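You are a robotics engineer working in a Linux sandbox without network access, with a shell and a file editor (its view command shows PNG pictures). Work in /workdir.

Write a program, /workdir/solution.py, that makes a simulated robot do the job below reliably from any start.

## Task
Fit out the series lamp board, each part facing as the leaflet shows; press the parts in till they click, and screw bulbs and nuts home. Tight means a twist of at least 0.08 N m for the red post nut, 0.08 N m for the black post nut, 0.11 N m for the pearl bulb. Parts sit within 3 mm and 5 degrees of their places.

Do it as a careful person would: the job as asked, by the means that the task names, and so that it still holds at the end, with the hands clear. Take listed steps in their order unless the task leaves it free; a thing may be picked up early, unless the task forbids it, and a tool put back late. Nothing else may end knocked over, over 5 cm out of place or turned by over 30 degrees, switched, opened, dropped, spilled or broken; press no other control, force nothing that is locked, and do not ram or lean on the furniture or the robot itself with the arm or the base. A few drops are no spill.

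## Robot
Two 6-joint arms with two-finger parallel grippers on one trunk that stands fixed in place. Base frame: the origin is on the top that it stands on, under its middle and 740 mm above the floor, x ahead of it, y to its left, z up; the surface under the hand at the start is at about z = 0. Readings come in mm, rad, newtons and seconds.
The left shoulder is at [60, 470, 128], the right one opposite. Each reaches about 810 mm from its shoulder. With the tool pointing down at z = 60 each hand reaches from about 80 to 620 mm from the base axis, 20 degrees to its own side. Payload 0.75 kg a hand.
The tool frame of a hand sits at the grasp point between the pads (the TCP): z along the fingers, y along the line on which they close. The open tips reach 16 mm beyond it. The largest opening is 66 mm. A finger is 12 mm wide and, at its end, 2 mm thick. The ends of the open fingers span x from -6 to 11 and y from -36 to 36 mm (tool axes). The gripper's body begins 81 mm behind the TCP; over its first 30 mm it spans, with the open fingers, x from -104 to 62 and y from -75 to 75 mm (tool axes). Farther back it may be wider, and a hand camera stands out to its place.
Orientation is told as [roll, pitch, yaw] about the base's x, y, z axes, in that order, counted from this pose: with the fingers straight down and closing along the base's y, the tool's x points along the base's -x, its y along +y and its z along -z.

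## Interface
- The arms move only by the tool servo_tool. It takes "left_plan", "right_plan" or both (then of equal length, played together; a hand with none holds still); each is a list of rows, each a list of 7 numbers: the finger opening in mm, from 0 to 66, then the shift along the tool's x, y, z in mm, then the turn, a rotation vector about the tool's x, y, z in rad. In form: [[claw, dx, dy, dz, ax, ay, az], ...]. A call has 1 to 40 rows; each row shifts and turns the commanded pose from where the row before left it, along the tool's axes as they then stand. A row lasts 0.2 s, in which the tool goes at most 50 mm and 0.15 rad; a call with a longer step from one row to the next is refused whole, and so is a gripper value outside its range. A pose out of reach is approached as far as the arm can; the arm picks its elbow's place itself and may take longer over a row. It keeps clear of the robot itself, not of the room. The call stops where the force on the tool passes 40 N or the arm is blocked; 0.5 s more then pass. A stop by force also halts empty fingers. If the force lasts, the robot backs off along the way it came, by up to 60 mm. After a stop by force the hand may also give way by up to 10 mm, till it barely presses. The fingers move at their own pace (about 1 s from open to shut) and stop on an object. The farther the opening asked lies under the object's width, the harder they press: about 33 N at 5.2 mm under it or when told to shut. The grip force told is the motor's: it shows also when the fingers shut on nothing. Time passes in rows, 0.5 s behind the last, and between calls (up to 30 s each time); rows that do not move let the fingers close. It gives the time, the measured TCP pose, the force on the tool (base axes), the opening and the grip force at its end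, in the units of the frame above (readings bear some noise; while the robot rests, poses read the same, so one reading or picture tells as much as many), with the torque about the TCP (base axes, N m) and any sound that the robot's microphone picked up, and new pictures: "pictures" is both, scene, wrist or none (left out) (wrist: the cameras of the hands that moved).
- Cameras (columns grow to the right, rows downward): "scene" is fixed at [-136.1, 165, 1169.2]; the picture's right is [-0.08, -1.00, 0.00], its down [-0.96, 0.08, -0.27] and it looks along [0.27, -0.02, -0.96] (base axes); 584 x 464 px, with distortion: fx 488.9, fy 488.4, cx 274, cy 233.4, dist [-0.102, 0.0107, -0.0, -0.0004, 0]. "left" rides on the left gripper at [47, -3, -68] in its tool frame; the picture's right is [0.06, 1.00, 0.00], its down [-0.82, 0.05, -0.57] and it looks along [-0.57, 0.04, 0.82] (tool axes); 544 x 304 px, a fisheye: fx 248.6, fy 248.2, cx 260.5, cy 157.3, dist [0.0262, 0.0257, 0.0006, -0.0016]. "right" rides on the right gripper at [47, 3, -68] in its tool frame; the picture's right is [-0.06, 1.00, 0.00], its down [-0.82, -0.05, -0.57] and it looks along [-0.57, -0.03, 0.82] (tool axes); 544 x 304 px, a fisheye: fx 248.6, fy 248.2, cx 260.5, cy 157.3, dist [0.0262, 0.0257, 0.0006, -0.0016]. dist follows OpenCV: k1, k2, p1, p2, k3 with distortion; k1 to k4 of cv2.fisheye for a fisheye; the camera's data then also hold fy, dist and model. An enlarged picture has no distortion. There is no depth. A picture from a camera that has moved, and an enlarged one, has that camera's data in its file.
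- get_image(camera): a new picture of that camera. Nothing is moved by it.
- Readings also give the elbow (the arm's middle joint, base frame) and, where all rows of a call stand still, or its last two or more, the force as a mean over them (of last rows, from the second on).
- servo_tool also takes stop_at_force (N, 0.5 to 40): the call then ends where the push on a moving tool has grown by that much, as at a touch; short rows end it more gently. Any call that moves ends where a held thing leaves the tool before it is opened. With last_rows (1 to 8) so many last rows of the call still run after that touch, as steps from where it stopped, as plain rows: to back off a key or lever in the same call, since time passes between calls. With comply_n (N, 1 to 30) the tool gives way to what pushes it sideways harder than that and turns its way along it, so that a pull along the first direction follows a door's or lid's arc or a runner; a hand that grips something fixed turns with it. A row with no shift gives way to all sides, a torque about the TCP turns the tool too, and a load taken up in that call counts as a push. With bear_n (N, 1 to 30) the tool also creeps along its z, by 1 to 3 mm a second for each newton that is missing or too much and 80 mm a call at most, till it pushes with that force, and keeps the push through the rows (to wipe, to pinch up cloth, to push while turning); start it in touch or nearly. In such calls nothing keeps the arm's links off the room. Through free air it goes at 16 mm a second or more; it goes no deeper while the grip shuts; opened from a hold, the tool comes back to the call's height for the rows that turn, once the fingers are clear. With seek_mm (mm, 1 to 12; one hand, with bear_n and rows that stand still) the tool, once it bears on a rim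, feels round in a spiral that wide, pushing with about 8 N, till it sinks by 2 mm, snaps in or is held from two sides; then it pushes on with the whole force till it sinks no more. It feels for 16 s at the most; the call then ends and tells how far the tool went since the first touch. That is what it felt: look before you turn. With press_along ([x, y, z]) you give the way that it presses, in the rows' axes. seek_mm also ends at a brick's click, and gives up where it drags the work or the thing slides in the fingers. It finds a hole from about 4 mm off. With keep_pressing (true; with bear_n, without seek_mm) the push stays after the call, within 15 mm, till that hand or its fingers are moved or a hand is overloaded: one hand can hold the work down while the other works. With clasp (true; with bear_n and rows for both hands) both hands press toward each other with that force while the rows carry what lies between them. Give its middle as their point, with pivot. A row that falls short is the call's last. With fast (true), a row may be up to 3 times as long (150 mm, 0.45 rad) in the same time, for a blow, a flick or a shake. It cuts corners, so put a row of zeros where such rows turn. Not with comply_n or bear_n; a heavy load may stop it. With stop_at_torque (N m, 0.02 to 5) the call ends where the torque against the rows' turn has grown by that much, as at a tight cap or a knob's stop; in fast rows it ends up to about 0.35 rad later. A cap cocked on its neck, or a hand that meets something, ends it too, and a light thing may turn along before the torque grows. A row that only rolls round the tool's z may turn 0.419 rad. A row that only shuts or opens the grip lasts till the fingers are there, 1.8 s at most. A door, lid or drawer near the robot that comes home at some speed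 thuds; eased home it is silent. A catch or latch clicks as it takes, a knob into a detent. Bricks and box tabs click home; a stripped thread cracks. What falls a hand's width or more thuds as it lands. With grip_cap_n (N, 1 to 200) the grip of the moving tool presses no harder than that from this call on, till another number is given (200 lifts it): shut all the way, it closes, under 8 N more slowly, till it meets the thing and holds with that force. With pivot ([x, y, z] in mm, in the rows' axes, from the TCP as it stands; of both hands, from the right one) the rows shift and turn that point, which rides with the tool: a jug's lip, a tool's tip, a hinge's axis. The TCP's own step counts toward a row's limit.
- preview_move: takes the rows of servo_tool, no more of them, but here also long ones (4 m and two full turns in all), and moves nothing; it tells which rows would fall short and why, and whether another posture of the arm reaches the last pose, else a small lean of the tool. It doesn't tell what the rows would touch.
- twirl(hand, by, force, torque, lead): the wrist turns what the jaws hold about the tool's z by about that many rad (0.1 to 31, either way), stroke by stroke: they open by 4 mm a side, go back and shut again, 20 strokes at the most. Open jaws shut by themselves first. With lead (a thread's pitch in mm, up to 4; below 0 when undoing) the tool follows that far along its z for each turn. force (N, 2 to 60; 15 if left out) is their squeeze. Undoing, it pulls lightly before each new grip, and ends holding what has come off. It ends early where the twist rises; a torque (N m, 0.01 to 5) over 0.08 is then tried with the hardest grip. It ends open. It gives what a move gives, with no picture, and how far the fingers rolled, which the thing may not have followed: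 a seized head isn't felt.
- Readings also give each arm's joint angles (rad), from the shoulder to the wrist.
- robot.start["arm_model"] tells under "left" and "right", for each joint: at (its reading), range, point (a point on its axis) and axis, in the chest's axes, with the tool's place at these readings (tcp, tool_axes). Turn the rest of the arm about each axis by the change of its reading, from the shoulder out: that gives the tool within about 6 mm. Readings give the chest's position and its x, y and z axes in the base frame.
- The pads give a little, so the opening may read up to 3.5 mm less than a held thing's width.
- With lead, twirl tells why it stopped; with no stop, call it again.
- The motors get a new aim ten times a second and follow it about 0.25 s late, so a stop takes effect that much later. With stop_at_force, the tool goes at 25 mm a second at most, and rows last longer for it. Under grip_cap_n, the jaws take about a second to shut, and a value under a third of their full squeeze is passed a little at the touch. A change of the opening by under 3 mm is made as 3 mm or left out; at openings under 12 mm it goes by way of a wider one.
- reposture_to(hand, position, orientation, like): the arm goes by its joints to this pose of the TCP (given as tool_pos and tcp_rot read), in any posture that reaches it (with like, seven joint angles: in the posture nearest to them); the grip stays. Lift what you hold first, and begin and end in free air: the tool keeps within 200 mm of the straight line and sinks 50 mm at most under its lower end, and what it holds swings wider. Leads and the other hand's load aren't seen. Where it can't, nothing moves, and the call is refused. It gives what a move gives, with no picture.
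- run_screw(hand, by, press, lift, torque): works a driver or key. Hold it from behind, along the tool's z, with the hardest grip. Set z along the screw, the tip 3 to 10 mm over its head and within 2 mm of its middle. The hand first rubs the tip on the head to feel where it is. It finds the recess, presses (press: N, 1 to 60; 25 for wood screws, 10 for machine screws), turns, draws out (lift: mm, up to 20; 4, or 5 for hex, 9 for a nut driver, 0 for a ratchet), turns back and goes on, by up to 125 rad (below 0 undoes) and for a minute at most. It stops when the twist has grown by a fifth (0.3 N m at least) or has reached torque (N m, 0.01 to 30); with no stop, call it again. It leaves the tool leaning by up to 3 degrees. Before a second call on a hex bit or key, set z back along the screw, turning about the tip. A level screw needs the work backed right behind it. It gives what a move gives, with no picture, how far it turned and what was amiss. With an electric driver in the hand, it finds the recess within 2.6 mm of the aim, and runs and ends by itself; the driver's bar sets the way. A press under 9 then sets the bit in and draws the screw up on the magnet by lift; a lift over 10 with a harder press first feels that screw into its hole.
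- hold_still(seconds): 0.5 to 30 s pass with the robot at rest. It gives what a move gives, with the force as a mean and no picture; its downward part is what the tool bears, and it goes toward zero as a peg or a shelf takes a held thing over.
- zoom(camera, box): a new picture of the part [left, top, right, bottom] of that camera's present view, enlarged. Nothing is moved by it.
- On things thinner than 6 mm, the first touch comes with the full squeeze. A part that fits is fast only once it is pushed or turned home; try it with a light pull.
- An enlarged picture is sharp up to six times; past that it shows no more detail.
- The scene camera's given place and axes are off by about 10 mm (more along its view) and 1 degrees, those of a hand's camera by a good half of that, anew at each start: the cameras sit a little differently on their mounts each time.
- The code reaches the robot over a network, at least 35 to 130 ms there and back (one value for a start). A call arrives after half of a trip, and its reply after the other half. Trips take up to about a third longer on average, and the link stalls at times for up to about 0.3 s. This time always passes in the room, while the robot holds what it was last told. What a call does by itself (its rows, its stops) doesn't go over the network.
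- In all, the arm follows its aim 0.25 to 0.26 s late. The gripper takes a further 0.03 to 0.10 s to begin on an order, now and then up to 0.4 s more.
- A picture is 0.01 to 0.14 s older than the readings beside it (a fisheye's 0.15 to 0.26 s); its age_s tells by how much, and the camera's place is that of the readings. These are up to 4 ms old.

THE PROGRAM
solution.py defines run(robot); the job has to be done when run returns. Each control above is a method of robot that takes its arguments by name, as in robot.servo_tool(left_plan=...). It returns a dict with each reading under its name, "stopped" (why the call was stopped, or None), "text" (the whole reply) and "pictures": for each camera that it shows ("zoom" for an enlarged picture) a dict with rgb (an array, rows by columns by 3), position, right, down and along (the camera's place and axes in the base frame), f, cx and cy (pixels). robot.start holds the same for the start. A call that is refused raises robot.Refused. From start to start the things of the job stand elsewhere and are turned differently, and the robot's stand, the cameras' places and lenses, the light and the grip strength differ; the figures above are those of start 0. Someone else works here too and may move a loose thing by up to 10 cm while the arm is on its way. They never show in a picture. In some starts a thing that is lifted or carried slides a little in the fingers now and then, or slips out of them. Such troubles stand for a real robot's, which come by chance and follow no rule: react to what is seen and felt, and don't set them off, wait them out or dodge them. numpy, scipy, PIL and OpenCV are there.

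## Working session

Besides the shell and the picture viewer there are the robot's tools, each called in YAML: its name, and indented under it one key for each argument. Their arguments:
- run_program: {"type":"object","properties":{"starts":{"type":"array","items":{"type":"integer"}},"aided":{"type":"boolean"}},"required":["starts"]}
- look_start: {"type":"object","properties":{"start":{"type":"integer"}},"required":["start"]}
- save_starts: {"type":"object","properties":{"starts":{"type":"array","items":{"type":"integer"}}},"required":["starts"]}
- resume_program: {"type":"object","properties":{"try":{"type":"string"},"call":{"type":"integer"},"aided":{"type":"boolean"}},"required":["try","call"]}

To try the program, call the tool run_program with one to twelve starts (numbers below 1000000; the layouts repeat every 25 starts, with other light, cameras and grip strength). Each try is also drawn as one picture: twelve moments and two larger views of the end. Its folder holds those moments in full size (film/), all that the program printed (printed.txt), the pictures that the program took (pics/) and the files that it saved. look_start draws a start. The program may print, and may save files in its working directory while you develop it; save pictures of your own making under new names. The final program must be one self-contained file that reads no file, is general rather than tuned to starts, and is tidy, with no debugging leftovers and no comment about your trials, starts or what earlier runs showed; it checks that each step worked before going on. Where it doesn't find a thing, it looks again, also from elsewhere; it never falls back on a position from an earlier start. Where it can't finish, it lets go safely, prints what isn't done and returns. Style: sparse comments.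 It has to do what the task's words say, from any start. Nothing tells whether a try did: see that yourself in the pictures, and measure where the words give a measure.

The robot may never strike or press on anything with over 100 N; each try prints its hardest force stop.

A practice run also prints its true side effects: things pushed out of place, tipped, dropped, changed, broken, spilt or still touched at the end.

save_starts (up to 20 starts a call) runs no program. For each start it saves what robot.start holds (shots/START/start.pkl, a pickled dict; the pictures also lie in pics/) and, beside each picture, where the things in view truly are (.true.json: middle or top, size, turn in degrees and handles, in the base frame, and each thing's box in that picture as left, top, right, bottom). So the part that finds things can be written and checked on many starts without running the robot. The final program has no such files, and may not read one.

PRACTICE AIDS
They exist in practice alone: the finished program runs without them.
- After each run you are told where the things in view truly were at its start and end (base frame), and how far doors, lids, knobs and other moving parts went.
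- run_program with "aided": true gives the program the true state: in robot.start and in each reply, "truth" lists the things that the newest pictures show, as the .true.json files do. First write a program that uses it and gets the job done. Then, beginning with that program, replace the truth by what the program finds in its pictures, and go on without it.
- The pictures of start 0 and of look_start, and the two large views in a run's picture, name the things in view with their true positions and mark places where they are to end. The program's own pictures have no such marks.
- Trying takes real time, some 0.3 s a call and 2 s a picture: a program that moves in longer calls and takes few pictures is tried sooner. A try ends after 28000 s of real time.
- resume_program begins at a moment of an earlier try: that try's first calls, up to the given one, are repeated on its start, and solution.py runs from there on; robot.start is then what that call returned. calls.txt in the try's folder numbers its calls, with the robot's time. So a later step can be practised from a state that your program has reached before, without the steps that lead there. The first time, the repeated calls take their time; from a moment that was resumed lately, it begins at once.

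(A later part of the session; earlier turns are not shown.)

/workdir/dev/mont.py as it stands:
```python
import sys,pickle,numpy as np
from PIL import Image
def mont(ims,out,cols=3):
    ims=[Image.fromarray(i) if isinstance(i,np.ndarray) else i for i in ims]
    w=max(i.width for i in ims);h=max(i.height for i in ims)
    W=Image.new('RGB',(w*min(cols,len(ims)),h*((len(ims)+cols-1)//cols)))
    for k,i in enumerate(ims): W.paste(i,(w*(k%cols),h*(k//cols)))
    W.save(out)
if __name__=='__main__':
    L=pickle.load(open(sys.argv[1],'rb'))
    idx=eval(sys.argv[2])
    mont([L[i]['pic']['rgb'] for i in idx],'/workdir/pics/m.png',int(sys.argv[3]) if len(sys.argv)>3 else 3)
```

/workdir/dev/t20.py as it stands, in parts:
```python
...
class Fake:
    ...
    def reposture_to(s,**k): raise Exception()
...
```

```bash
cd /workdir && cat src/j_plan.py src/k_job.py
```

```text
# ---------------------------------------------------------------- choosing grasps and ways

class Grasp:
    """The tool's pose T in a part's axes, leaning about the line on which the fingers close."""

    def __init__(self, kind, turned, width, height, depth, lean):
        if kind is not BULB:
            height += max(0.0, depth * (np.cos(lean) - 1) + 5 * abs(np.sin(lean)))
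        self.T = (flat(0, 0, turned, height) @ pose(rot=turn((0, lean, 0)) @ DOWN_AXES)
                  @ shift(x=0 if kind.thread else -2, z=depth - TIP[2]))
        self.width, self.lean, self.depth = width, lean, depth
        self.opening = min(66.0, width + 16)
        self.cost = 60 * abs(lean) + 0.3 * depth


def grasps_of(kind):
    return [Grasp(kind, *grip, lean) for grip in kind.grips for lean in (0, 0.2, -0.2, 0.4, -0.4)]


class Route:
    """One carry: an arm, its grasp, and the part's pose at the end, on the board or on the table."""

    def __init__(self, cost, arm, grasp, goal, final):
        self.cost, self.arm, self.grasp, self.goal, self.final = cost, arm, grasp, goal, final


class Room:
    """What is known to stand where."""

    def __init__(self, arms):
        self.arms = arms
        self.board = self.leaflet = None
        self.things, self.fitted = [], []
        self.solids = board_solids()
        self.shape = Shape(self.solids, 2.0)

    def add_fitted(self, kind, place):
        self.fitted.append((kind, place))
        self.solids += [s.moved(flat(*place, 0, kind.seat)) for s in kind.shape.solids]
        self.shape = Shape(self.solids, 2.0)

    def blocks(self, without=None):
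        """All obstacles but the robot itself; the board's body comes first."""
        blocks = [] if self.board is None else blocks_of(self.solids, self.board)
        if self.leaflet is not None:
            blocks += [Block(self.leaflet @ twist([0, 0, 0, 0, np.pi / 6, 0]) @ shift(z=150), (4, 214, 152)),
                       Block(self.leaflet @ shift(100, 0, 40), (80, 214, 40))]
        return blocks + [thing.block() for thing in self.things if thing is not without]

    def own_blocks(self):
        bases = [arm.shoulder for arm in self.arms]
        mast = np.mean(bases, 0) - (60, 0, 0)
        return [post(p, r, h) for p in bases for r, h in ((100, 70), (60, 170))] + [post(mast, 52, 70), post(mast, 28, 900)]

    def rate(self, arm, T, opening, blocks, own, ground=0.0, least=3.0, ample=14.0):
        """The cost of standing at T: infinite where the arm can't, or where the hand would touch something."""
        stretch = arm.stretch(T)
        if stretch > FULL_STRETCH - 2:
            return np.inf
        points = apply(T, hand_points(opening))
        if points[:, 2].min() < ground + 0.5:
            return np.inf
        clear = gap(points, blocks, ample)
        if clear < least:
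            return np.inf
        q = arm.calibration.joints(T)
        margin = np.minimum(q - JOINT_RANGE[:, 0], JOINT_RANGE[:, 1] - q).min()
        clear_of_self = gap(points, own, 26.0)
        if margin < 0.16 or clear_of_self < 4:
            return np.inf
        return (60 * (1 - clear / ample) ** 2 + 0.15 * (26 - clear_of_self) ** 2 + 0.025 * max(stretch - 560, 0) ** 2
                + 1.5 * abs(q[5]))

    def rate_place(self, arm, kind, place, H, width):
        """The cost of holding a part at its place, with its pose H in the tool's axes, and that pose of the part."""
        own, blocks = self.own_blocks(), self.blocks()[1:]
        best = (np.inf, None)
        for yaw in np.arange(0, 6.28, kind.period or np.pi / 8):
            S = self.board @ flat(*place, yaw, kind.seat)
            T = S @ inv(H)
            entering = arm.stretch(shift(z=kind.entry - kind.seat) @ T)
            if entering < FULL_STRETCH + 1:
                cost = self.rate(arm, T, min(width + 8, 66.0), blocks, own, TOP, 0.3, 5.0) + max(entering - 590, 0)
                best = min(best, (cost, S), key=lambda entry: entry[0])
        return best

    def endings(self, kind, place):
        """The routes that end at a place of the board, cheapest first, without their beginnings."""
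        routes, known = [], {}
        for arm in self.arms:
            for grasp in grasps_of(kind):
                if kind.thread and grasp.lean:
                    continue
                key = (arm, grasp.depth if kind.thread else grasp)
                if key not in known:
                    known[key] = grasp, self.rate_place(arm, kind, place, inv(grasp.T), grasp.width)
                first, (cost, S) = known[key]
                if cost < np.inf:
                    routes.append(Route(cost + grasp.cost, arm, grasp, S @ first.T @ inv(grasp.T), True))
        return sorted(routes, key=lambda route: route.cost)

    def direct_routes(self, thing, endings):
        blocks, own, routes = self.blocks(thing), self.own_blocks(), []
        for end in endings:
            T = thing.T @ end.grasp.T
            cost = self.rate(end.arm, T, end.grasp.opening, blocks, own)
            if cost < np.inf:
                spin = abs(end.arm.joints(T)[5] - end.arm.joints(end.goal @ end.grasp.T)[5])
                routes.append(Route(cost + end.cost + spin, end.arm, end.grasp, end.goal, True))
        return sorted(routes, key=lambda route: route.cost)

    def free_spots(self, thing, arms):
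        """Empty spots of the table, the handiest for all the given arms first."""
        x, y = np.meshgrid(np.arange(0, 480, 20.0), np.arange(-500, 501, 20.0))
        spots = np.c_[x.ravel(), y.ravel(), np.full(x.size, 8.0)]
        clear = np.min([block.distance(spots) for block in self.blocks(thing) + self.own_blocks()], 0)
        clear -= thing.kind.size[:2].min() / 2
        reach = np.array([np.linalg.norm(spots[:, :2] - arm.shoulder[:2], axis=1) for arm in arms])
        cost = (np.maximum(reach.max(0) - 540, 0) + np.maximum(260 - reach.min(0), 0) + 1.5 * np.maximum(55 - clear, 0)
                + 0.03 * np.linalg.norm(spots[:, :2] - thing.T[:2, 3], axis=1))
        return [spots[k, :2] for k in np.argsort(cost) if clear[k] > 18 and reach[:, k].max() < 680]

    def relay_routes(self, thing, endings):
        """Routes that stand the thing on the table, where one of the endings can take it up."""
        kind, blocks, own = thing.kind, self.blocks(thing), self.own_blocks()
        beginnings = [(self.rate(arm, thing.T @ grasp.T, grasp.opening, blocks, own) + grasp.cost, arm, grasp)
                      for arm in self.arms for grasp in grasps_of(kind)]
        beginnings = sorted((b for b in beginnings if b[0] < np.inf), key=lambda b: b[0])
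        routes = []
        for first in self.arms:
            for second in self.arms:
                begins = [b for b in beginnings if b[1] is first][:14]
                ends = [end for end in endings if end.arm is second][:16]
                if not begins or not ends:
                    continue
                for k, spot in enumerate(self.free_spots(thing, (first, second))[:60]):
                    if k >= 8 and min((r.cost for r in routes), default=np.inf) < begins[0][0] + ends[0].cost + 20 + k:
                        break
                    for yaw in np.arange(12) * np.pi / 6:
                        Q = flat(*spot, yaw)
                        if gap(apply(Q, kind.shape.points[::6]), blocks + own, 15.0) < 15:
                            continue
                        a, grasp = self.cheapest(first, Q, [(b[0], b[2]) for b in begins], blocks, own)
                        if a < np.inf:
                            b, _ = self.cheapest(second, Q, [(end.cost, end.grasp) for end in ends], blocks, own)
                            if b < np.inf:
                                routes.append(Route(a + b, first, grasp, Q, False))
        return sorted(routes, key=lambda route: route.cost)

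    def cheapest(self, arm, P, offers, blocks, own):
        """The least of the offers (cost, grasp), sorted by cost, with the cost of that grasp at P added."""
        best = (np.inf, None)
        for cost, grasp in offers:
            if cost >= best[0]:
                break
            total = cost + self.rate(arm, P @ grasp.T, grasp.opening, blocks, own, least=8.0)
            best = min(best, (total, grasp), key=lambda entry: entry[0])
        return best

    def crossing(self, arm, goal, load=None):
        """Joint angles that lead up, across and down to `goal`; `load` holds points of what is carried."""
        points = hand_points(max(round(arm.opening), round(arm.claw)))
        points = points if load is None else np.r_[points, load]
        blocks, start, best = self.blocks(), arm.tool, (-np.inf, None)
        own = self.own_blocks()
        for floor, draw in ((92, 0), (92, 70), (125, 0), (150, 0), (150, 70), (150, 150), (200, 0), (200, 150), (270, 150)):
            lifted = [shift(z=max(0, floor - apply(T, points)[:, 2].min())) @ T for T in (start, goal)]
            a, b = (arm.joints(T) for T in lifted)
            middle = arm.calibration.tool((a + b) / 2)
            inward = -draw * unit((middle[:3, 3] - arm.shoulder) * (1, 1, 0))
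            bulge = arm.joints(shift(*inward) @ middle) - (a + b) / 2
            n = int(max(np.abs(b - a).max() / 0.125, np.abs(b - a)[:3].sum() / 0.1)) + 2
            steps = np.cumsum(np.r_[0.5, np.ones(n - 2), 0.5]) / (n - 1)
            across = [a + t * (b - a) + np.sin(np.pi * t) * bulge * (draw > 0) for t in steps]
            swept = [apply(arm.calibration.tool(q), points) for q in across]
            ends = min(gap(swept[0], own, 24.0), gap(swept[-1], own, 24.0))
            clear = min(min(gap(p, blocks, 20.0), gap(p, own, 24.0) - ends + 20, p[:, 2].min() - 62) for p in swept)
            if clear > best[0]:
                best = (clear, arm.line(lifted[0], 40.0) + across + arm.line(goal, 35.0, lifted[1]))
            if clear >= 16:
                break
        dbg("      crossing", floor, draw, best[0], len(best[1]))
        return best[1]


# ---------------------------------------------------------------- looking round

CELLS = np.stack(np.meshgrid(np.arange(-20, 601, 20.0), np.arange(-580, 581, 20.0), [0.0], indexing="ij"), -1)[:, :, 0]


def gaze(eye, target, yaw, mount):
    """The tool, turned by about `yaw`, with its camera at `eye` and the target in view beyond the fingertips."""
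    R = upright(eye, yaw)[:3, :3]
    sight, wanted = R @ (-np.sin(0.3), 0, np.cos(0.3)), unit(np.asarray(target, float) - eye)
    axis = np.cross(sight, wanted)
    R = turn(unit(axis) * min(np.arctan2(norm(axis), sight @ wanted), 0.55)) @ R
    return pose(eye - R @ mount[:3, 3], R)


def bearing(v):
    return float(np.arctan2(v[1], v[0]))


def around(p, radius):
    return ring(2 * radius, p[2], p[0], p[1], 8)


class Scout:
    """Moves the arms about and keeps track of what stands where."""

    def __init__(self, robot):
        self.robot = robot
        self.scene = Eye(robot, "scene")
        self.scene.camera = self.scene.lens.told
        self.arms = [Arm(robot, "left"), Arm(robot, "right")]
        self.room = Room(self.arms)
        self.working = None

    # ---- getting about

    def park(self, arm):
        home = upright(arm.shoulder + (250, -30 * arm.chain.sign, 130), 0)
        arm.follow(self.room.crossing(arm, home))

    def travel(self, arm, goal, load=None):
        if self.working not in (None, arm):
            self.park(self.working)
        self.working = arm
        arm.follow(self.room.crossing(arm, goal, load), rest=2)

    def stand_back(self):
        if self.working:
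            self.park(self.working)
        self.working = None

    # ---- the board

    def fixed_shapes(self, eye):
        """The board, the leaflet and the fingers in a camera's axes."""
        shapes = [(self.room.shape, self.room.board), (LEAFLET, self.room.leaflet)]
        return [(shape, inv(eye.camera) @ T) for shape, T in shapes if T is not None] + eye.in_the_way()

    def locate_board(self):
        """Finds the board and the leaflet; the room's axes are laid so that the board stands flat where it is seen."""
        view = self.scene.look()
        fit = find_board(view, self.scene.camera, self.room.shape)
        dbg("board by scene", fit.score)
        keep("scene", view)
        if fit.score > 0.35:
            seen = self.scene.camera @ fit.T
            close = self.scene.look(apply(seen, rect(390, 230, TOP)))
            finer = fit_pose(close, self.room.shape, fit.T, np.array([30, 30, 20, 0.02, 0.02, 0.08]), 6,
                             inv(self.scene.camera) @ flat(*seen[:2, 3], yaw_of(seen)), about=(0, 0, TOP))
            dbg("finer", finer.score, deg(untwist(inv(fit.T) @ finer.T)))
            self.room.board = flat(*seen[:2, 3], yaw_of(seen))
            self.scene.camera = self.room.board @ inv(finer.T)
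        plain, leaflet = find_leaflet(view, self.scene.camera)
        dbg("leaflet", plain, leaflet[:3, 3])
        self.room.leaflet = leaflet if plain > 0.45 else None

    def sight_board(self, arm, reach, spread, held=None):
        """The board's fit in a hand's picture, and the point of the board under the hand."""
        view = arm.look()
        if not (arm.knows_fingers or held):
            arm.sight_fingers(view)
        about = np.r_[np.clip(apply(inv(self.room.board), arm.tool[:3, 3])[:2], (-170, -90), (170, 90)), TOP]
        others = arm.in_the_way() + ([(held[0].shape, inv(arm.calibration.mount()) @ held[1])] if held else [])
        T = inv(arm.camera) @ self.room.board
        fit = find_pose(view, self.room.shape, T, np.array(spread), reach, others, about=about)
        n = keep("board", view, T=fit.T, cam=arm.camera, q=arm.q, side=arm.name, op=arm.opening, mount=arm.calibration.mount())
        dbg("    board", n, fit.score, fit.count, deg(untwist(inv(pose(about)) @ inv(T) @ fit.T @ pose(about))))
        return fit, about

    def note_board(self, arm, fit, about):
        arm.calibration.add(arm.q, self.room.board, fit, about, [0.25] * 3 + [0.0015] * 3)

    def calibrate(self, arm):
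        """Learns the arm's errors from its fingers and from the board, seen in several postures."""
        room, mount = self.room, arm.calibration.mount()
        centre = np.array([280.0, 0.0, TOP]) if room.board is None else apply(room.board, UP * TOP)
        way = unit((centre - arm.shoulder) * (1, 1, 0))
        self.travel(arm, gaze(arm.shoulder + 330 * way + 250 * UP, centre, bearing(way), mount))
        view = arm.look()
        if not arm.knows_fingers:
            arm.sight_fingers(view)
        fit = find_board(view, arm.camera, room.shape, arm.in_the_way())
        keep("first", view, T=fit.T, cam=arm.camera, q=arm.q, side=arm.name, op=arm.opening, mount=arm.calibration.mount())
        dbg("    first", fit.score, deg(untwist(inv(room.board) @ arm.camera @ fit.T)))
        if fit.score > 0.35:
            if room.board is None:
                seen = arm.camera @ fit.T
                room.board = flat(*seen[:2, 3], yaw_of(seen))
            self.note_board(arm, fit, UP * TOP)
        if room.board is None:
            return
        if room.leaflet is None:
            plain, leaflet = find_leaflet(view, arm.camera)
            room.leaflet = leaflet if plain > 0.35 else None
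        centre = apply(room.board, UP * TOP)
        near = apply(room.board, np.r_[np.clip(apply(inv(room.board), arm.shoulder)[:2], (-130, -50), (130, 50)), TOP])
        way, inward, side = unit((near - arm.shoulder) * (1, 1, 0)), bearing(centre - near), arm.chain.sign
        out = min(norm((near - arm.shoulder)[:2]), 480)
        far = unit((centre - arm.shoulder) * (1, 1, 0)) * min(norm((centre - arm.shoulder)[:2]), 540)
        for T in (upright(arm.shoulder + out * way + 15 * UP, inward - 1.2 * side),
                  upright(arm.shoulder + far + 15 * UP, bearing(far) - 1.9 * side),
                  upright(arm.shoulder + out * way + 35 * UP, inward + 1.0 * side),
                  gaze(arm.shoulder + 190 * way + 95 * UP, near, bearing(way), mount)):
            self.travel(arm, T)
            fit, about = self.sight_board(arm, 36, [10, 10, 10, 0.04, 0.04, 0.04])
            if fit.score > 0.42 and fit.count > 150:
                self.note_board(arm, fit, about)

    def get_bearings(self):
        for arm in self.arms:
            self.park(arm)
        self.locate_board()
        for arm in self.arms:
            self.calibrate(arm)

    # ---- the loose things

    def lacking(self, kinds):
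        """The kinds of which fewer are known than there have to be."""
        have = [thing.kind for thing in self.room.things] + [kind for kind, _ in self.room.fitted]
        return [kind for kind in kinds if have.count(kind) < max(len(kind.places), 1)]

    def note_things(self, eye, view):
        """Notes the new things in a picture; of two sightings at one spot the better is kept."""
        room = self.room
        keep("scan", view, cam=eye.camera, eye=eye.name, board=room.board, leaflet=room.leaflet,
             op=getattr(eye, "opening", 0), mount=eye.calibration.mount() if eye is not self.scene else None)
        sure = [thing for thing in room.things if thing.quality > 0.68]
        for thing in find_things(view, eye.camera, self.fixed_shapes(eye), sure):
            dbg("    seen", eye.name, thing.kind.name, thing.quality, thing.T[:3, 3], yaw_of(thing.T) * 57.3)
            rivals = [other for other in room.things if norm((other.middle - thing.middle)[:2]) < 22]
            if thing.quality > 0.52 and all(other.quality < thing.quality for other in rivals):
                room.things = [other for other in room.things if other not in rivals] + [thing]

    def scan(self, eye, spot, radius):
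        """Looks round a spot of the table; gives the cells of the table that need no further look."""
        view = eye.look(around((*spot[:2], 0), radius))
        self.note_things(eye, view)
        pixels = view.project(apply(inv(eye.camera), CELLS))
        clear = ~covered(view, self.fixed_shapes(eye))
        if eye is self.scene:
            level = levels(view, eye.camera)
            clear &= (np.abs(level - 0.98) < 0.2).all(2)
        clear = cv2.erode(clear.astype(np.uint8), np.ones((9, 9) if eye is self.scene else (41, 41)))
        u, v = np.moveaxis(np.clip(pixels, 0, view.size - 1).astype(int), -1, 0)
        return view.inside(pixels, 30) & (clear[v, u] > 0)

    def scan_by_hand(self, spot, turned=0.0, height=370.0):
        arm = min(self.arms, key=lambda arm: norm(arm.shoulder[:2] - spot[:2]) - 40 * (arm is self.working))
        out = (spot - arm.shoulder) * (1, 1, 0)
        eye = arm.shoulder * (1, 1, 0) + unit(out) * np.clip(norm(out) - 110, 190, 400)
        eye[0] = max(eye[0], np.sqrt(max(210 ** 2 - eye[1] ** 2, 0)))
        arm.claw = 66.0
        self.travel(arm, gaze(eye + height * UP, spot, bearing(out) + turned, arm.calibration.mount()))
        return self.scan(arm, spot, 0.5 * height)

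    def survey(self, kinds, turned=0.0):
        """Searches the table for these kinds: from afar, then with a hand wherever the view was blocked."""
        self.stand_back()
        cells = CELLS.reshape(-1, 3)
        unseen = np.min([block.distance(cells) for block in self.room.blocks() + self.room.own_blocks()], 0) > 12
        unseen &= np.min([np.linalg.norm(cells - arm.shoulder, axis=1) for arm in self.arms], 0) < 660
        unseen = unseen.reshape(CELLS.shape[:2])
        for x in (120, 460):
            for y in (-470, -160, 160, 470):
                if self.lacking(kinds):
                    unseen &= ~self.scan(self.scene, (x, y), 200)
        for thing in self.room.things:
            unseen &= thing.block().distance(cells).reshape(unseen.shape) > 20
        for _ in range(24):
            dbg("  lacking", [k.name for k in self.lacking(kinds)], unseen.sum())
            if not (self.lacking(kinds) and unseen.any()):
                break
            crowd = ndimage.gaussian_filter(unseen.astype(float), 3.0, mode="constant") * unseen
            spot = cells[crowd.argmax()]
            unseen &= ~self.scan_by_hand(spot, turned) & (np.linalg.norm(CELLS - spot, axis=2) > 45)
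```

```bash
cd /workdir && cat src/l_work.py dev/hooks.py dev/e11.py dev/env.py
```

```text
# ---------------------------------------------------------------- the job

def levelled(T, z=None):
    return flat(*T[:2, 3], yaw_of(T), T[2, 3] if z is None else z)


class Load:
    """A part in a hand, with its pose H in the tool's axes."""

    def __init__(self, arm, kind, H):
        self.arm, self.kind, self.H, self.width = arm, kind, H, arm.opening

    @property
    def T(self):
        return self.arm.tool @ self.H

    @property
    def points(self):
        return apply(self.H, self.kind.shape.points[::8])

    @property
    def lost(self):
        return self.arm.opening < self.width - max(5.0, 0.2 * self.width)


class Fitter(Scout):
    def __init__(self, robot):
        super().__init__(robot)
        self.load = None

    # ---- choosing

    def choose(self, kind, place):
        """The part to take next for a place, and the way to carry it."""
        room = self.room
        for turned in (0.0, 0.9):
            if not any(thing.kind is kind for thing in room.things):
                self.survey([kind], turned)
        things, endings = [thing for thing in room.things if thing.kind is kind], room.endings(kind, place)
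        offers = [(route.cost, thing, route) for thing in things for route in room.direct_routes(thing, endings)[:6]]
        if endings and min((offer[0] for offer in offers), default=np.inf) > endings[0].cost + 110:
            for thing in things:
                relays = room.relay_routes(thing, endings)[:6]
                offers += [(route.cost + 60, thing, route) for route in relays]
                if relays:
                    break
        for _, thing, route in sorted(offers, key=lambda offer: offer[0]):
            T = thing.T @ route.grasp.T
            near_self = gap(apply(T, hand_points(route.grasp.opening)), room.own_blocks(), 32.0) < 32
            if not near_self or route.arm.can_go(shift(z=90) @ T, T):
                dbg("  route", route.arm.name, "final" if route.final else route.goal[:2, 3], route.cost, "lean", route.grasp.lean,
                    "w", route.grasp.width, "d", route.grasp.depth, "at", thing.T[:2, 3], yaw_of(thing.T) * 57.3)
                return thing, route
        raise Setback("no way to bring it to its place" if things else "it is nowhere to be seen")

    # ---- picking up

    def recognise(self, arm, thing, margin, reach):
        """A new picture round a thing, and the thing in it if it is still about where it was."""
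        view = arm.look(around(thing.middle, margin + thing.kind.size.max() / 2))
        others = self.fixed_shapes(arm)
        seen = identify(view, arm.camera, levels(view, arm.camera), others, [(thing.kind, thing.T)], reach)
        n = keep("part", view, kind=thing.kind.name, cam=arm.camera, P=thing.T, T=seen and seen.fit.T, op=arm.opening,
                 mount=arm.calibration.mount(), board=self.room.board, leaflet=self.room.leaflet)
        dbg("    part", n, *((seen.quality, seen.fit.score, deg(untwist(inv(thing.T) @ seen.T))) if seen else ()))
        return view, seen if seen and seen.quality > 0.45 else None

    def pick(self, thing, route):
        room, arm, grasp, kind = self.room, route.arm, route.grasp, thing.kind
        over = kind.size[2] - apply(grasp.T, TIP)[2]
        length = np.ptp(apply(inv(grasp.T), kind.corners)[:, 0])
        arm.claw = grasp.opening
        lookout = shift(z=over + 40 + 0.3 * length) @ thing.T @ grasp.T
        self.travel(arm, lookout @ shift(x=max(0.0, length / 2 - 20)))
        view, seen = self.recognise(arm, thing, 40, 16)
        if seen is None:
            room.things.remove(thing)
            self.note_things(arm, view)
            if self.lacking([kind]):
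                self.scan_by_hand(thing.T[:3, 3], height=400.0)
            raise Setback("it isn't where it was")
        thing.T, thing.quality = levelled(seen.T, 0.0), 1.0
        self.note_things(arm, view)
        if room.rate(arm, thing.T @ grasp.T, grasp.opening, room.blocks(thing), room.own_blocks(), least=1.0) == np.inf:
            raise Setback("it needs another grasp")
        P = levelled(seen.T)
        arm.move(shift(z=over + 10) @ P @ grasp.T, rest=2)
        view = arm.look(apply(P, kind.corners * 1.15))
        spread = np.array([2, 2, 2, 0.005, 0.005, 0.04 if kind.period else 0.001])
        fit = find_pose(view, kind.shape, inv(arm.camera) @ P, spread, 0.04 * view.f[0], self.fixed_shapes(arm),
                        about=kind.middle)
        n = keep("near", view, kind=kind.name, cam=arm.camera, P=P, T=fit.T, op=arm.opening, mount=arm.calibration.mount())
        dbg("    near", n, fit.score, deg(untwist(inv(P) @ arm.camera @ fit.T)))
        if fit.score < 0.35:
            raise Setback("it has been moved")
        P = levelled(arm.camera @ fit.T)
        arm.move(P @ grasp.T, 12.0)
        miss = arm.settle(P @ grasp.T, 0.9, 1.2, 3)
        if norm(miss) > 5:
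            raise Setback("the hand doesn't get down to it")
        H = inv(arm.tool) @ P
        arm.grip(0)
        dbg("    grip", arm.opening, grasp.width, arm.reply[arm.name + "_grasp_force"])
        if not -5 < arm.opening - grasp.width < 2.5:
            arm.grip(66 if arm.opening > grasp.width else grasp.opening)
            raise Setback("the fingers didn't close on it squarely")
        H[1, 3] = 0.0
        room.things.remove(thing)
        self.load = Load(arm, kind, H)

    # ---- carrying

    def carry(self, goal):
        """Takes the load to a pose and sees how it lies in the fingers."""
        load = self.load
        self.travel(load.arm, goal @ inv(load.H), load.points)
        self.sight_load()

    def sight_load(self):
        load, arm, kind = self.load, self.load.arm, self.load.kind
        if load.lost:
            raise Setback("it has slipped out")
        view, mount = arm.look(apply(load.T, kind.corners * 1.15)), arm.calibration.mount()
        about = apply(inv(load.H), TIP - 5 * UP)
        spread = np.array([2.5, 2.5, 3, 0.04, 0.04, 0.04 if kind.period else 0.001])
        fit = find_pose(view, kind.shape, inv(mount) @ load.H, spread, 0.07 * view.f[0], self.fixed_shapes(arm), about=about)
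        n = keep("held", view, kind=kind.name, cam=arm.camera, H=load.H, T=fit.T, op=arm.opening, mount=mount,
                 board=self.room.board, fitted=[(k.name, p) for k, p in self.room.fitted])
        dbg("    held", n, fit.score, "in tool", deg(untwist(mount @ fit.T @ inv(load.H))), "H", (mount @ fit.T)[:3, 3])
        if fit.score < 0.3:
            raise Setback("it has slid in the fingers")
        load.H = mount @ fit.T

    def let_go(self):
        arm = self.load.arm
        arm.relax()
        before = arm.tool
        arm.grip(self.load.width + 10)
        dbg("    let go", (arm.tool - before)[:3, 3])
        self.load = None
        arm.move(shift(z=30) @ arm.tool, 15.0)

    def put_down(self, goal):
        load, arm = self.load, self.load.arm
        self.carry(shift(z=25) @ goal)
        arm.move(shift(z=6) @ goal @ inv(load.H), 12.0)
        arm.bear(3, -UP)
        dbg("    down", load.T[:3, 3], tilt_of(load.T) * 57.3)
        self.room.things.append(Thing(load.kind, levelled(load.T, 0.0)))
        self.let_go()

    def put_aside(self):
        """Stands the load on the nearest free spot that suits the hand."""
        room, load, arm = self.room, self.load, self.load.arm
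        blocks, own = room.blocks(), room.own_blocks()
        for spot in room.free_spots(Thing(load.kind, load.T), [arm])[:80]:
            goals = [flat(*spot, yaw_of(load.T) + yaw) for yaw in np.arange(12) * np.pi / 6]
            goals = [Q for Q in goals if gap(apply(Q, load.kind.shape.points[::6]), blocks + own, 15.0) >= 15]
            costs = [room.rate(arm, Q @ inv(load.H), min(66, round(load.width) + 10), blocks, own, -9, 8) for Q in goals]
            if min(costs, default=np.inf) < 40:
                return self.put_down(goals[np.argmin(costs)])
        raise Setback("there is no room to put it down")

    # ---- fitting

    def local_board(self, arm):
        """The board's pose as this hand sees it from where it is."""
        held = (self.load.kind, self.load.H) if self.load else None
        fit, about = self.sight_board(arm, 16, [4, 4, 4, 0.015, 0.015, 0.02], held)
        if fit.score < 0.42:
            raise Setback("the board isn't where it was")
        return arm.camera @ fit.T

    def offer(self, place, goal):
        """Brings the load just over its place; gives the place's pose as the hand sees it."""
        load, arm, kind = self.load, self.load.arm, self.load.kind
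        local = flat(*place, yaw_of(inv(self.room.board) @ goal))
        self.carry(self.room.board @ local @ shift(z=kind.entry + 16))
        site = self.local_board(arm) @ local
        T = site @ shift(z=kind.entry + 3) @ inv(load.H)
        arm.move(T, 8.0)
        arm.settle(T, 0.5, 1.5, 5, load.H[:3, 3])
        dbg("    offered", deg(untwist(inv(site) @ load.T)))
        return site

    def press(self, site):
        load, arm, kind = self.load, self.load.arm, self.load.kind

        def height():
            dbg("      at", deg(untwist(inv(site) @ load.T)))
            return (inv(site) @ load.T)[2, 3]

        clicked = arm.bear(8, -UP)
        if height() > kind.entry - 4 and not clicked:
            clicked = arm.bear(20, -UP, seek_mm=3)
        if height() < kind.entry - 3 and not clicked:
            clicked = arm.bear(26, -UP)
        if not (clicked or height() < kind.seat + 1):
            arm.move(site @ shift(z=kind.entry + 16) @ inv(load.H), 8.0)
            raise Setback("it doesn't go in")
        height()
        self.let_go()

    def screw(self, site):
        load, arm, kind = self.load, self.load.arm, self.load.kind
        lead, torque = kind.thread
        arm.bear(5, -UP)
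        dbg("      at", deg(untwist(inv(site) @ load.T)), "tool", deg(untwist(inv(site) @ arm.tool @ pose(rot=DOWN_AXES))))
        arm.relax()
        for _ in range(4):
            text = arm.twirl(31, force=15, torque=torque, lead=lead)
            dbg("      tool", deg(untwist(inv(site) @ arm.tool @ pose(rot=DOWN_AXES))))
            if arm.reply["stopped"] or "twist" in text:
                break
        self.let_go()

    def fit_part(self, kind, place):
        for _ in range(6):
            try:
                if self.load and self.load.lost:
                    self.load = None
                if self.load:
                    self.put_aside()
                thing, route = self.choose(kind, place)
                self.pick(thing, route)
                if not route.final:
                    self.put_down(route.goal)
                    continue
                site = self.offer(place, route.goal)
                (self.screw if kind.thread else self.press)(site)
                self.room.add_fitted(kind, place)
                self.inspect(route.arm, kind, site)
                return True
            except (Setback, self.robot.Refused) as setback:
                dbg("  SETBACK", setback)
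        return False

    def inspect(self, arm, kind, site):
        P = site @ shift(z=kind.seat)
        view = arm.look(apply(P, kind.corners * 1.6))
        keep("after", view, kind=kind.name, cam=arm.camera, P=P, op=arm.opening, mount=arm.calibration.mount())


import pickle as _pk, time as _tm
LOG=[]; _OUT=[]; TRACK=[]; _T0=_tm.time()
def dbg(*a):
    with np.printoptions(suppress=True,precision=2,linewidth=200): _OUT.append(' '.join(f'{v:.2f}' if isinstance(v,float) else str(v) for v in a))
def deg(v): return np.asarray(v)*[1,1,1,57.3,57.3,57.3]
def said(r): return ' | '.join(l for l in r['text'].split('\n') if not l.startswith(('left_','right_','chest')) and 'joints allow' not in l)
def track(a,start,way,heading,rest,n):
    TRACK.append(dict(side=a.name,start=start,prev=way[-2] if len(way)>1 else start,goal=way[-1],aim=a.chain.inverse(a.aim),q=a.q,heading=heading,rest=rest,n=n,miss=(a.tool-a.calibration.tool(way[-1]))[:3,3],claw=a.claw))
_vi=View.__init__
def _vi2(self,pic): _vi(self,pic); self.pic=pic
View.__init__=_vi2
def keep(tag,view,**kw): LOG.append(dict(tag=tag,pic=view.pic,**kw)); return len(LOG)-1
def dump():
    _pk.dump(LOG,open('log.pkl','wb')); _pk.dump(TRACK,open('track.pkl','wb')); open('dbg.txt','w').write('\n'.join(_OUT)+'\n'); print('real',round(_tm.time()-_T0))
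_dbg=dbg
def dbg(*a):
    if not (isinstance(a[0],str) and a[0].strip()=='crossing' and a[3]>=16 and a[1]==92): _dbg(*a)
ONLY=None
def run(robot):
    try:
        j=Fitter(robot); j.get_bearings(); dbg('clock',j.arms[1].reply['clock'])
        j.survey(KINDS)
        for step in STEPS:
            for kind in step:
                for place in kind.places:
                    if ONLY and kind not in ONLY: continue
                    dbg('==',kind.name,place,max(a.reply['clock'] for a in j.arms))
                    ok=j.fit_part(kind,place)
                    if not ok: print('failed',kind.name)
        j.stand_back()
    finally: dump()
import glob,pickle,sys,json,time
from scipy.optimize import least_squares
for f in sorted(glob.glob('/workdir/src/[a-y]_*.py')): exec(compile(open(f).read(),f,'exec'))
exec(open('/workdir/dev/dims.py').read()); exec(open('/workdir/dev/mont.py').read().split("if __name__")[0])
np.set_printoptions(suppress=True,linewidth=160,precision=2)
def load(r): return pickle.load(open(glob.glob(f'/workdir/runs/{r:03d}_*/log.pkl')[0],'rb'))
def dbg(*a): pass
def keep(*a,**k): return 0
def deg(v): return np.asarray(v)*[1,1,1,57.3,57.3,57.3]
exec(open('/workdir/dev/truth.py').read())
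BOARD=Shape(board_solids(),2.0)
KD=dict(zip(('switch','pilot','socket','cover','voltmeter','ammeter','knob','fuse','red nut','black nut','bulb','rack'),KINDS)); SHAPES={k:v.shape for k,v in KD.items()}; KN={v:k for k,v in KD.items()}
def runs(r,s=None): return sorted(glob.glob(f'/workdir/runs/{r:03d}_start*'))
def loadpic(f):
    d=json.load(open(f[:-4]+'.json')); d['rgb']=np.array(Image.open(f).convert('RGB')); return d
```

View /workdir/start0/pics/000_scene.png

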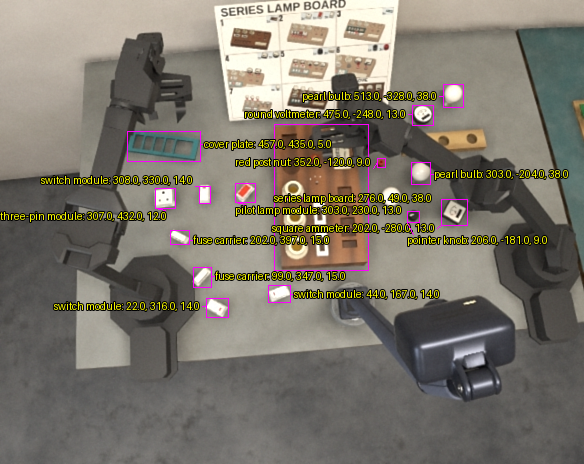

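```bash
cd /workdir && ls runs && cat runs/015*/dbg.txt | head -50; cat runs/014*/dbg.txt | sed -n '/== red nut/,$p' | cut -c1-420 | head -120
```

```text
002_start1
003_start0
004_start0
005_start0
006_start3
007_start3
008_start3
009_start3
009_start4
010_start3
011_start3
012_start3
013_start0
013_start17
014_start3
015_start3
== red nut (85, 4) 248.10
  route left final 50.98 lean 0 w 16.60 d 5 at [409.81 -13.61] 170.96
    part 45 0.65 0.65 [ 0.42  0.14  4.72  0.28  0.9  -0.01]
    near 47 0.43 [-0.26 -0.27 -2.05  0.01  0.31 -0.  ]
      settled 3 [-0.07 -0.51  4.29]
    grip 14.70 16.60 33.20
    held 48 0.42 in tool [-0.19  0.4   0.55  0.44 -0.27 -0.  ] H [-0.27  0.27 17.26]
    board 49 0.72 739 [ 0.41 -0.04  0.89  0.16  0.07  0.09]
      settled 5 [-0.12  0.43  1.09]
    offered [-0.44  0.06 66.91 -0.24 -0.2   0.23]
      bear 5 [-1.8, 6.6, 5.5] clock: 275.1
      at [ 0.54 -0.53 60.4  -0.24 -0.14  0.28] tool [   0.76   -0.12   77.66    0.27   -0.74 -179.53]
      twirl 16.20 clock: 308.5 | fingers rolled: 3.351 | strokes: 5 | stopped: the arm has no room for the strokes
      tool [ 0.01  0.04 83.96 -0.13 -1.37  6.39]
    let go [ 0.2 -0.4 -0.5]
== black nut (140, 4) 312.00
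      preview right hand would fall short: row 2, 3, 4 (row 2: the arm would meet the other arm; short by 5.0 mm and 0.017 rad; another posture of the arm reaches t
      preview right hand would fall short: row 3 (row 3: the arm would meet the other arm; short by 119.0 mm and 0.052 rad; another posture of the arm reaches the l
      preview every row is in reach
  route right final 27.80 lean 0 w 16.60 d 5 at [101.42 -45.42] 171.36
    part 51 0.58 0.58 [ 0.64 -1.16  5.53  1.54  2.33 -0.  ]
    near 53 0.52 [-0.41  0.36 -4.05  0.08  0.46  0.  ]
      settled 1 [0.79 0.39 1.16]
    grip 15.70 16.60 32.70
    held 54 0.71 in tool [-0.41  0.13 -0.06 -0.1  -0.5  -0.  ] H [-0.73  0.16 19.79]
    board 55 0.37 1137 [-0.28  0.59  0.49  0.02 -0.03 -0.01]
  SETBACK the board isn't where it was
    held 56 0.66 in tool [ 0.1   0.03 -0.17  0.02  0.01  0.  ] H [-0.63  0.19 19.62]
      bear 3 [-0.4, 3.3, 4.6] clock: 347.6
    down [100.54 -80.31   1.42] 0.21
    let go [ 0.11 -0.37 -1.31]
      preview every row is in reach
  route right final 5.10 lean 0 w 16.60 d 5 at [100.54 -80.31] -126.76
    part 57 0.58 0.58 [ 1.1   0.21  4.8   0.17  2.51 -0.  ]
    near 59 0.43 [-0.95 -0.02 -3.31 -0.2   0.46 -0.  ]
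      settled 0 [0.32 0.69 0.65]
    grip 15.70 16.60 33.10
    held 60 0.70 in tool [ 0.72  0.05 -0.22 -0.45 -0.64 -0.  ] H [-0.25  0.21 20.12]
    board 61 0.38 1125 [-0.18  0.24  0.29 -0.01 -0.02 -0.05]
  SETBACK the board isn't where it was
    held 62 0.65 in tool [ 0.05  0.   -0.04  0.03 -0.   -0.  ] H [-0.19  0.2  20.08]
      bear 3 [0.1, 3.8, 6.7] clock: 371.3
    down [101.07 -79.63   1.55] 0.18
    let go [ 0.01 -0.57 -1.41]
      preview every row is in reach
  route right final 5.31 lean 0 w 16.60 d 5 at [101.07 -79.63] -172.05
    part 63 0.57 0.57 [ 0.03 -0.13  6.27 -0.03  3.37  0.  ]
    near 65 0.46 [-1.12 -0.24 -4.75 -0.71  0.48 -0.  ]
      settled 0 [ 0.15 -0.16 -0.32]
    grip 14.70 16.60 33.30
    held 66 0.70 in tool [ 0.05  0.1  -0.2  -0.21 -0.59 -0.  ] H [-0.32  0.18 21.12]
    board 67 0.35 1119 [-0.35  0.21  0.37 -0.03  0.12  0.  ]
  SETBACK the board isn't where it was
    held 68 0.65 in tool [ 0.06  0.   -0.06 -0.03 -0.03 -0.  ] H [-0.26  0.19 21.06]
      bear 3 [-1.0, 1.3, 3.3] clock: 394.1
    down [100.46 -79.55   1.38] 0.20
    let go [-0.09 -0.57 -1.51]
      preview every row is in reach
  route right final 5.40 lean 0 w 16.60 d 5 at [100.46 -79.55] -172.67
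    part 69 0.59 0.59 [ 0.7   0.25  4.18 -0.    1.93  0.  ]
    near 71 0.44 [-0.62 -0.53 -2.45 -0.9   0.46 -0.  ]
      settled 0 [ 0.71 -0.32 -0.18]
    grip 14.70 16.60 32.50
    held 72 0.72 in tool [ 0.27  0.17 -0.86 -0.19 -0.64  0.  ] H [-0.63  0.24 20.31]
    board 73 0.35 1116 [-0.16  0.46  0.15 -0.06  0.13  0.05]
  SETBACK the board isn't where it was
    held 74 0.66 in tool [ 0.04  0.01 -0.04  0.06  0.01  0.  ] H [-0.59  0.22 20.27]
      bear 3 [-0.2, 2.0, 4.6] clock: 416.7
    down [100.94 -80.07   1.45] 0.10
    let go [-0.3  -0.48 -1.31]
      preview every row is in reach
  route right final 5.29 lean 0 w 16.60 d 5 at [100.94 -80.07] -172.26
    part 75 0.60 0.60 [1.39 0.2  5.33 0.07 3.25 0.  ]
    near 77 0.44 [-1.07 -0.43 -3.66 -0.8   0.46 -0.  ]
      settled 0 [0.42 0.54 0.67]
    grip 14.70 16.60 33.10
    held 78 0.71 in tool [ 0.36  0.2  -0.74  0.04 -0.6  -0.  ] H [-0.34  0.19 19.58]
    board 79 0.35 1119 [-0.39  0.25  0.2  -0.03  0.16  0.07]
  SETBACK the board isn't where it was
    held 80 0.66 in tool [ 0.02 -0.01  0.02 -0.01  0.02  0.  ] H [-0.31  0.18 19.6 ]
      bear 3 [0.6, -1.4, 4.3] clock: 439.7
    down [101.14 -79.87   1.32] 0.43
    let go [ 0.11 -0.57 -1.31]
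      preview every row is in reach
  route right final 5.25 lean 0 w 16.60 d 5 at [101.14 -79.87] -172.21
    part 81 0.58 0.58 [ 1.25 -0.03  6.57 -0.1   3.55 -0.  ]
    near 83 0.45 [-1.   -0.05 -4.84 -0.74  0.49 -0.  ]
      settled 0 [ 0.42 -0.09 -0.57]
    grip 14.70 16.60 33.10
    held 84 0.72 in tool [-0.36  0.17 -0.96 -0.07 -0.69  0.  ] H [-1.03  0.2  20.6 ]
    board 85 0.35 1120 [-0.3   0.48  0.04 -0.08  0.1   0.02]
  SETBACK the board isn't where it was
== bulb (-70, 63) 453.90
    held 86 0.67 in tool [ 0.04  0.01 -0.05  0.04  0.02  0.  ] H [-0.98  0.19 20.56]
      bear 3 [0.4, -1.3, 3.5] clock: 462.4
    down [102.14 -80.69   1.56] 0.30
    let go [-0.02  0.01 -1.53]
  route left final 3.51 lean 0 w 45 d 10 at [422.76  60.71] 171.68
    part 87 0.85 0.88 [ 0.19  0.21  2.42 -0.18 -0.03  0.  ]
    seen left knob 0.55 [500.29 -57.92   0.  ] 19.69
    near 89 0.77 [ 0.09  0.2  -0.12  0.   -0.01  0.  ]
      settled 0 [ 0.81 -0.07  0.61]
    grip 40.70 45 32.90
      crossing 125 0 20.00 21
    held 90 0.57 in tool [-0.19  0.33 -0.17 -1.03 -0.47 -0.  ] H [-1.29  1.38 57.7 ]
    board 91 0.71 803 [ 0.71  0.29  0.44  0.16 -0.09  0.03]
      settled 5 [0.28 0.27 0.57]
    offered [ 0.28  0.27 78.44 -0.06 -0.35  0.03]
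      bear 5 [6.4, -7.4, 11.5] clock: 501.4
      at [-0.31  0.28 66.06  0.69  0.21 -0.02] tool [  0.63  -0.66 123.77  -0.62  -1.64 135.05]
      twirl 41.90 clock: 537.5 | fingers rolled: 2.845 | strokes: 5 | stopped: the arm has no room for the strokes
      tool [  0.83  -0.66 123.77   0.8   -1.08 -28.83]
    let go [ 0.09  0.29 -1.4 ]
== bulb (-140, 63) 540.50
  route right [120. -20.] 8.69 lean 0 w 45 d 10 at [ 153.96 -352.9 ] 125.50
      crossing 150 0 20.00 25
    part 93 0.66 0.66 [ 1.44  0.14  0.9   0.19 -0.35 -0.  ]
    near 95 0.60 [-0.2  -0.18 -0.51  0.05  0.02 -0.  ]
      settled 1 [0.65 0.35 1.17]
    grip 40.60 45 33.00cat: 'runs/015*/dbg.txt': No such file or directory
```

```bash
cd /workdir && cat solution.py | tail -40; ls runs/015*; sed -n 136,146p runs/014*/calls.txt | cut -c1-200; sed -n 265,274p runs/014*/calls.txt | cut -c1-200; cat runs/015*/printed.txt | cut -c1-300 | head -40
```

```text
import numpy as np
def show(robot,r,tag):
    t=robot.get_image(camera='scene'); tr=t.get('truth'); tr=tr['things'] if isinstance(tr,dict) else tr
    n=[(x['centre'],x['yaw'],x['tilt']) for x in tr if x['name']=='red post nut']
    print(tag,r['clock'],np.round(r['left_tool_pos'],1),'J6',r['left_joint angles'][-1],'op',r['left_opening'],'tq',r['left_ft_torque'],n,'|',' | '.join(l for l in r['text'].split('\n') if not l.startswith(('left_','right_','chest','clock','truth')))[:300])
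def run(robot):
    show(robot,robot.start,'start')
    for by in (1.5,6,12,31):
        show(robot,robot.twirl(hand='left',by=by,force=15,torque=0.13,lead=1.0),f'twirl {by}')
calls.txt
film
film.png
pics
printed.txt
solution.py
136 269.8 s servo_tool
137 270.8 s servo_tool
138 271.9 s servo_tool
139 272.9 s servo_tool
140 275.1 s servo_tool
141 275.9 s reposture_to
142 308.5 s twirl
143 309.3 s reposture_to
144 310.8 s servo_tool
145 312.0 s servo_tool
146 312.1 s zoom
265 496.1 s servo_tool
266 497.2 s servo_tool
267 498.2 s servo_tool
268 499.2 s servo_tool
269 501.4 s servo_tool
270 502.3 s reposture_to
271 537.5 s twirl
272 538.3 s reposture_to
273 539.3 s servo_tool
274 540.5 s servo_tool
start 275.9 [274.6 -12.4  75.7] J6 0.024 op 14.7 tq [0.05, 0.07, 0.0] [([274.0, -14.0, 68.0], 91.0, 0)] | 
twirl 1.5 283.2 [275.4 -11.9  72.4] J6 -1.473 op 25.1 tq [0.04, 0.05, 0.05] [([274.0, -14.0, 67.0], 5.0, 0)] | fingers rolled: 1.501 | strokes: 2
twirl 6 319.2 [274.3 -12.2  77. ] J6 -2.773 op 16.0 tq [-0.39, -0.16, 0.07] [([274.0, -13.0, 67.0], -56.0, 0)] | fingers rolled: 1.1 | strokes: 4 | stopped: the arm has no room for the strokes
twirl 12 344.7 [273.9 -11.7  71.2] J6 -3.054 op 16.2 tq [-0.07, 0.15, -0.01] [([274.0, -13.0, 67.0], -57.0, 0)] | fingers rolled: 0.052 | strokes: 3 | stopped: the arm has no room for the strokes
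twirl 31 408.6 [271.7 -13.5  68.7] J6 -3.054 op 65.9 tq [0.19, 0.17, 0.04] [([274.0, -13.0, 67.0], -56.0, 0)] | fingers rolled: 0.052 | strokes: 3
```

```bash
cd /workdir && cat > solution.py <<'EOF'
import numpy as np
S='left'; NAME='red post nut'; OUT=[]
def show(robot,r,tag,truth=True):
    n=''
    if truth:
        t=robot.get_image(camera='scene'); tr=t.get('truth'); tr=tr['things'] if isinstance(tr,dict) else tr
        n=[(x['centre'],x['yaw'],x['tilt']) for x in tr if x['name']==NAME]
    OUT.append(' '.join(map(str,(tag,r['clock'],np.round(r[S+'_tool_pos'],1),'J6',r[S+'_joint angles'][-1],'op',r[S+'_opening'],'F',r[S+'_force'],'tq',r[S+'_ft_torque'][2],n,'|',' | '.join(l for l in r['text'].split('\n') if not l.startswith(('left_','right_','chest','clock','truth')))[:200]))))
def run(robot):
    try: go(robot)
    finally: open('dbg.txt','w').write('\n'.join(OUT)+'\n')
def go(robot):
    def call(rows,tag,truth=True,**o):
        r=robot.servo_tool(**{S+'_plan':rows},**o); show(robot,r,tag,truth); return r
    def roll(claw,a,step=0.41,dz=0):
        n=int(abs(a)/step)+1
        return [[claw,0,0,dz/n,0,0,a/n]]*n
    def relax(r):
        return robot.reposture_to(hand=S,position=r[S+'_tool_pos'],orientation=r[S+'_tcp_rot'],like=r[S+'_joint angles'])
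    r=robot.start; show(robot,r,'start')
    for k in range(11):
        a=r[S+'_joint angles'][-1]+2.8
        r=call(roll(0,a,0.41,a/6.283),f'fwd {k} {a:.2f}',stop_at_torque=0.1)
        if r['stopped']: break
        r=call([[26,0,0,0,0,0,0]]+roll(26,-5.6)+[[0,0,0,0,0,0,0]],'back',False)
    for k in range(6):
        r=call(roll(0,0.1,0.05),'step')
EOF
echo ok
```

```text
ok
```

resume_program:
  try: "014_start3"
  call: 141
  aided: true

```text
start 3: the program ran to its end; ended at 307 s after 21 calls; force stops 0; side effects: sl base is still touched; sl nut red is still touched; picture: runs/016_start3/film.png
truly, at the start (base frame, mm): series lamp board middle [271.0, 71.0, 38.0], turned -90.0 degrees; switch module middle [333.0, 572.0, 14.0], turned 132.0 degrees; switch module middle [363.0, 322.0, 14.0], turned -17.0 degrees; switch module middle [118.0, 73.0, 14.0], turned -119.0 degrees; pilot lamp module middle [249.0, 500.0, 13.0], turned 6.0 degrees; three-pin module middle [288.0, 365.0, 12.0], turned -55.0 degrees; cover plate middle [431.0, 474.0, 5.0], turned 8.0 degrees; round voltmeter middle [81.0, -292.0, 13.0], turned 9.0 degrees; square ammeter middle [183.0, -248.0, 13.0], turned -120.0 degrees; fuse carrier middle [17.0, 245.0, 15.0], turned 122.0 degrees; fuse carrier middle [143.0, 339.0, 15.0], turned 130.0 degrees; pointer knob middle [269.0, -243.0, 9.0], turned 79.0 degrees; red post nut middle [416.0, -1.0, 9.0], turned 154.0 degrees; black post nut middle [107.0, -29.0, 9.0], turned -150.0 degrees; pearl bulb middle [429.0, 73.0, 38.0], turned -121.0 degrees; pearl bulb middle [202.0, -152.0, 38.0], turned -105.0 degrees
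truly, at the end (base frame, mm): series lamp board middle [270.0, 72.0, 38.0], turned -91.0 degrees; switch module middle [333.0, 572.0, 14.0], turned 132.0 degrees; switch module middle [363.0, 322.0, 14.0], turned -17.0 degrees; switch module middle [118.0, 73.0, 14.0], turned -119.0 degrees; pilot lamp module middle [249.0, 500.0, 13.0], turned 6.0 degrees; three-pin module middle [288.0, 365.0, 12.0], turned -55.0 degrees; cover plate middle [431.0, 474.0, 5.0], turned 8.0 degrees; round voltmeter middle [332.0, 4.0, 49.0], turned -88.0 degrees; square ammeter middle [183.0, -248.0, 13.0], turned -120.0 degrees; pointer knob middle [274.0, 52.0, 57.0], turned -90.0 degrees; red post nut middle [273.0, -13.0, 66.0], turned 93.0 degrees; black post nut middle [107.0, -29.0, 9.0], turned -150.0 degrees; pearl bulb middle [429.0, 73.0, 38.0], turned -121.0 degrees; pearl bulb middle [202.0, -152.0, 38.0], turned -105.0 degrees; pearl bulb middle [156.0, -337.0, 38.0], turned 171.0 degrees; bulb rack middle [345.0, -240.0, 11.0], turned -90.0 degrees
```

```bash
cd /workdir && cat runs/016*/dbg.txt | cut -c1-330
```

```text
start 275.9 [274.6 -12.4  75.7] J6 0.024 op 14.7 F [-1.0, -1.0, 7.9] tq 0.0 [([274.0, -14.0, 68.0], 91.0, 0)] | 
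fwd 0 2.82 278.4 [275.7 -13.9  75.2] J6 -2.787 op 14.7 F [1.2, -0.8, 4.8] tq 0.0 [([274.0, -14.0, 67.0], -71.0, 0)] | left joints allow a turn about the tool's z of: [0.175, -5.76]
back 283.6 [275.2 -10.7  70.2] J6 2.798 op 15.0 F [-1.7, 5.6, 3.1] tq -0.04  | left joints allow a turn about the tool's z of: [5.76, -0.175]
fwd 1 5.60 287.9 [272.8 -10.8  69.1] J6 -2.784 op 14.8 F [-3.7, 6.0, 4.3] tq 0.0 [([274.0, -13.0, 66.0], -27.0, 0)] | left joints allow a turn about the tool's z of: [0.175, -5.76]
back 292.9 [274.4  -9.9  66. ] J6 2.8 op 20.4 F [-6.8, 13.4, 0.3] tq -0.01  | left joints allow a turn about the tool's z of: [5.76, -0.175]
fwd 2 5.60 299.2 [273.1 -11.3  67.2] J6 -2.611 op 14.8 F [7.3, -15.2, 7.8] tq -0.04 [([273.0, -13.0, 66.0], 118.0, 0)] | left joints allow a turn about the tool's z of: [0.349, -5.585] | stopped in row 14 (left hand): the torque grew by the amount asked; the commanded pose is now the measured one
step 300.5 [273.2 -11.3  67.2] J6 -2.7 op 14.8 F [-3.3, 6.5, -3.2] tq 0.04 [([273.0, -13.0, 66.0], 113.0, 0)] | left joints allow a turn about the tool's z of: [0.349, -5.76]
step 301.8 [273.2 -11.2  67.2] J6 -2.798 op 14.8 F [-2.5, 7.5, -3.4] tq 0.06 [([273.0, -13.0, 66.0], 108.0, 0)] | left joints allow a turn about the tool's z of: [0.175, -5.76]
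step 303.2 [273.3 -11.2  67.3] J6 -2.897 op 14.8 F [-5.6, 15.7, -8.6] tq 0.04 [([273.0, -13.0, 66.0], 102.0, 0)] | left joints allow a turn about the tool's z of: [0.0, -5.934]
step 304.5 [273.4 -11.1  67.2] J6 -2.995 op 14.8 F [4.9, -11.4, 8.5] tq 0.07 [([273.0, -13.0, 66.0], 96.0, 0)] | left joints allow a turn about the tool's z of: [0.0, -5.934]
step 305.8 [273.4 -11.2  67.2] J6 -3.053 op 14.8 F [0.7, 0.6, -1.0] tq 0.13 [([273.0, -13.0, 66.0], 93.0, 0)] | left joints allow a turn about the tool's z of: [0.0, -6.109]
step 307.1 [273.3 -11.3  67.3] J6 -3.054 op 14.8 F [6.4, -9.3, 6.0] tq 0.06 [([273.0, -13.0, 66.0], 93.0, 0)] | left joints allow a turn about the tool's z of: [0.0, -6.109]
```

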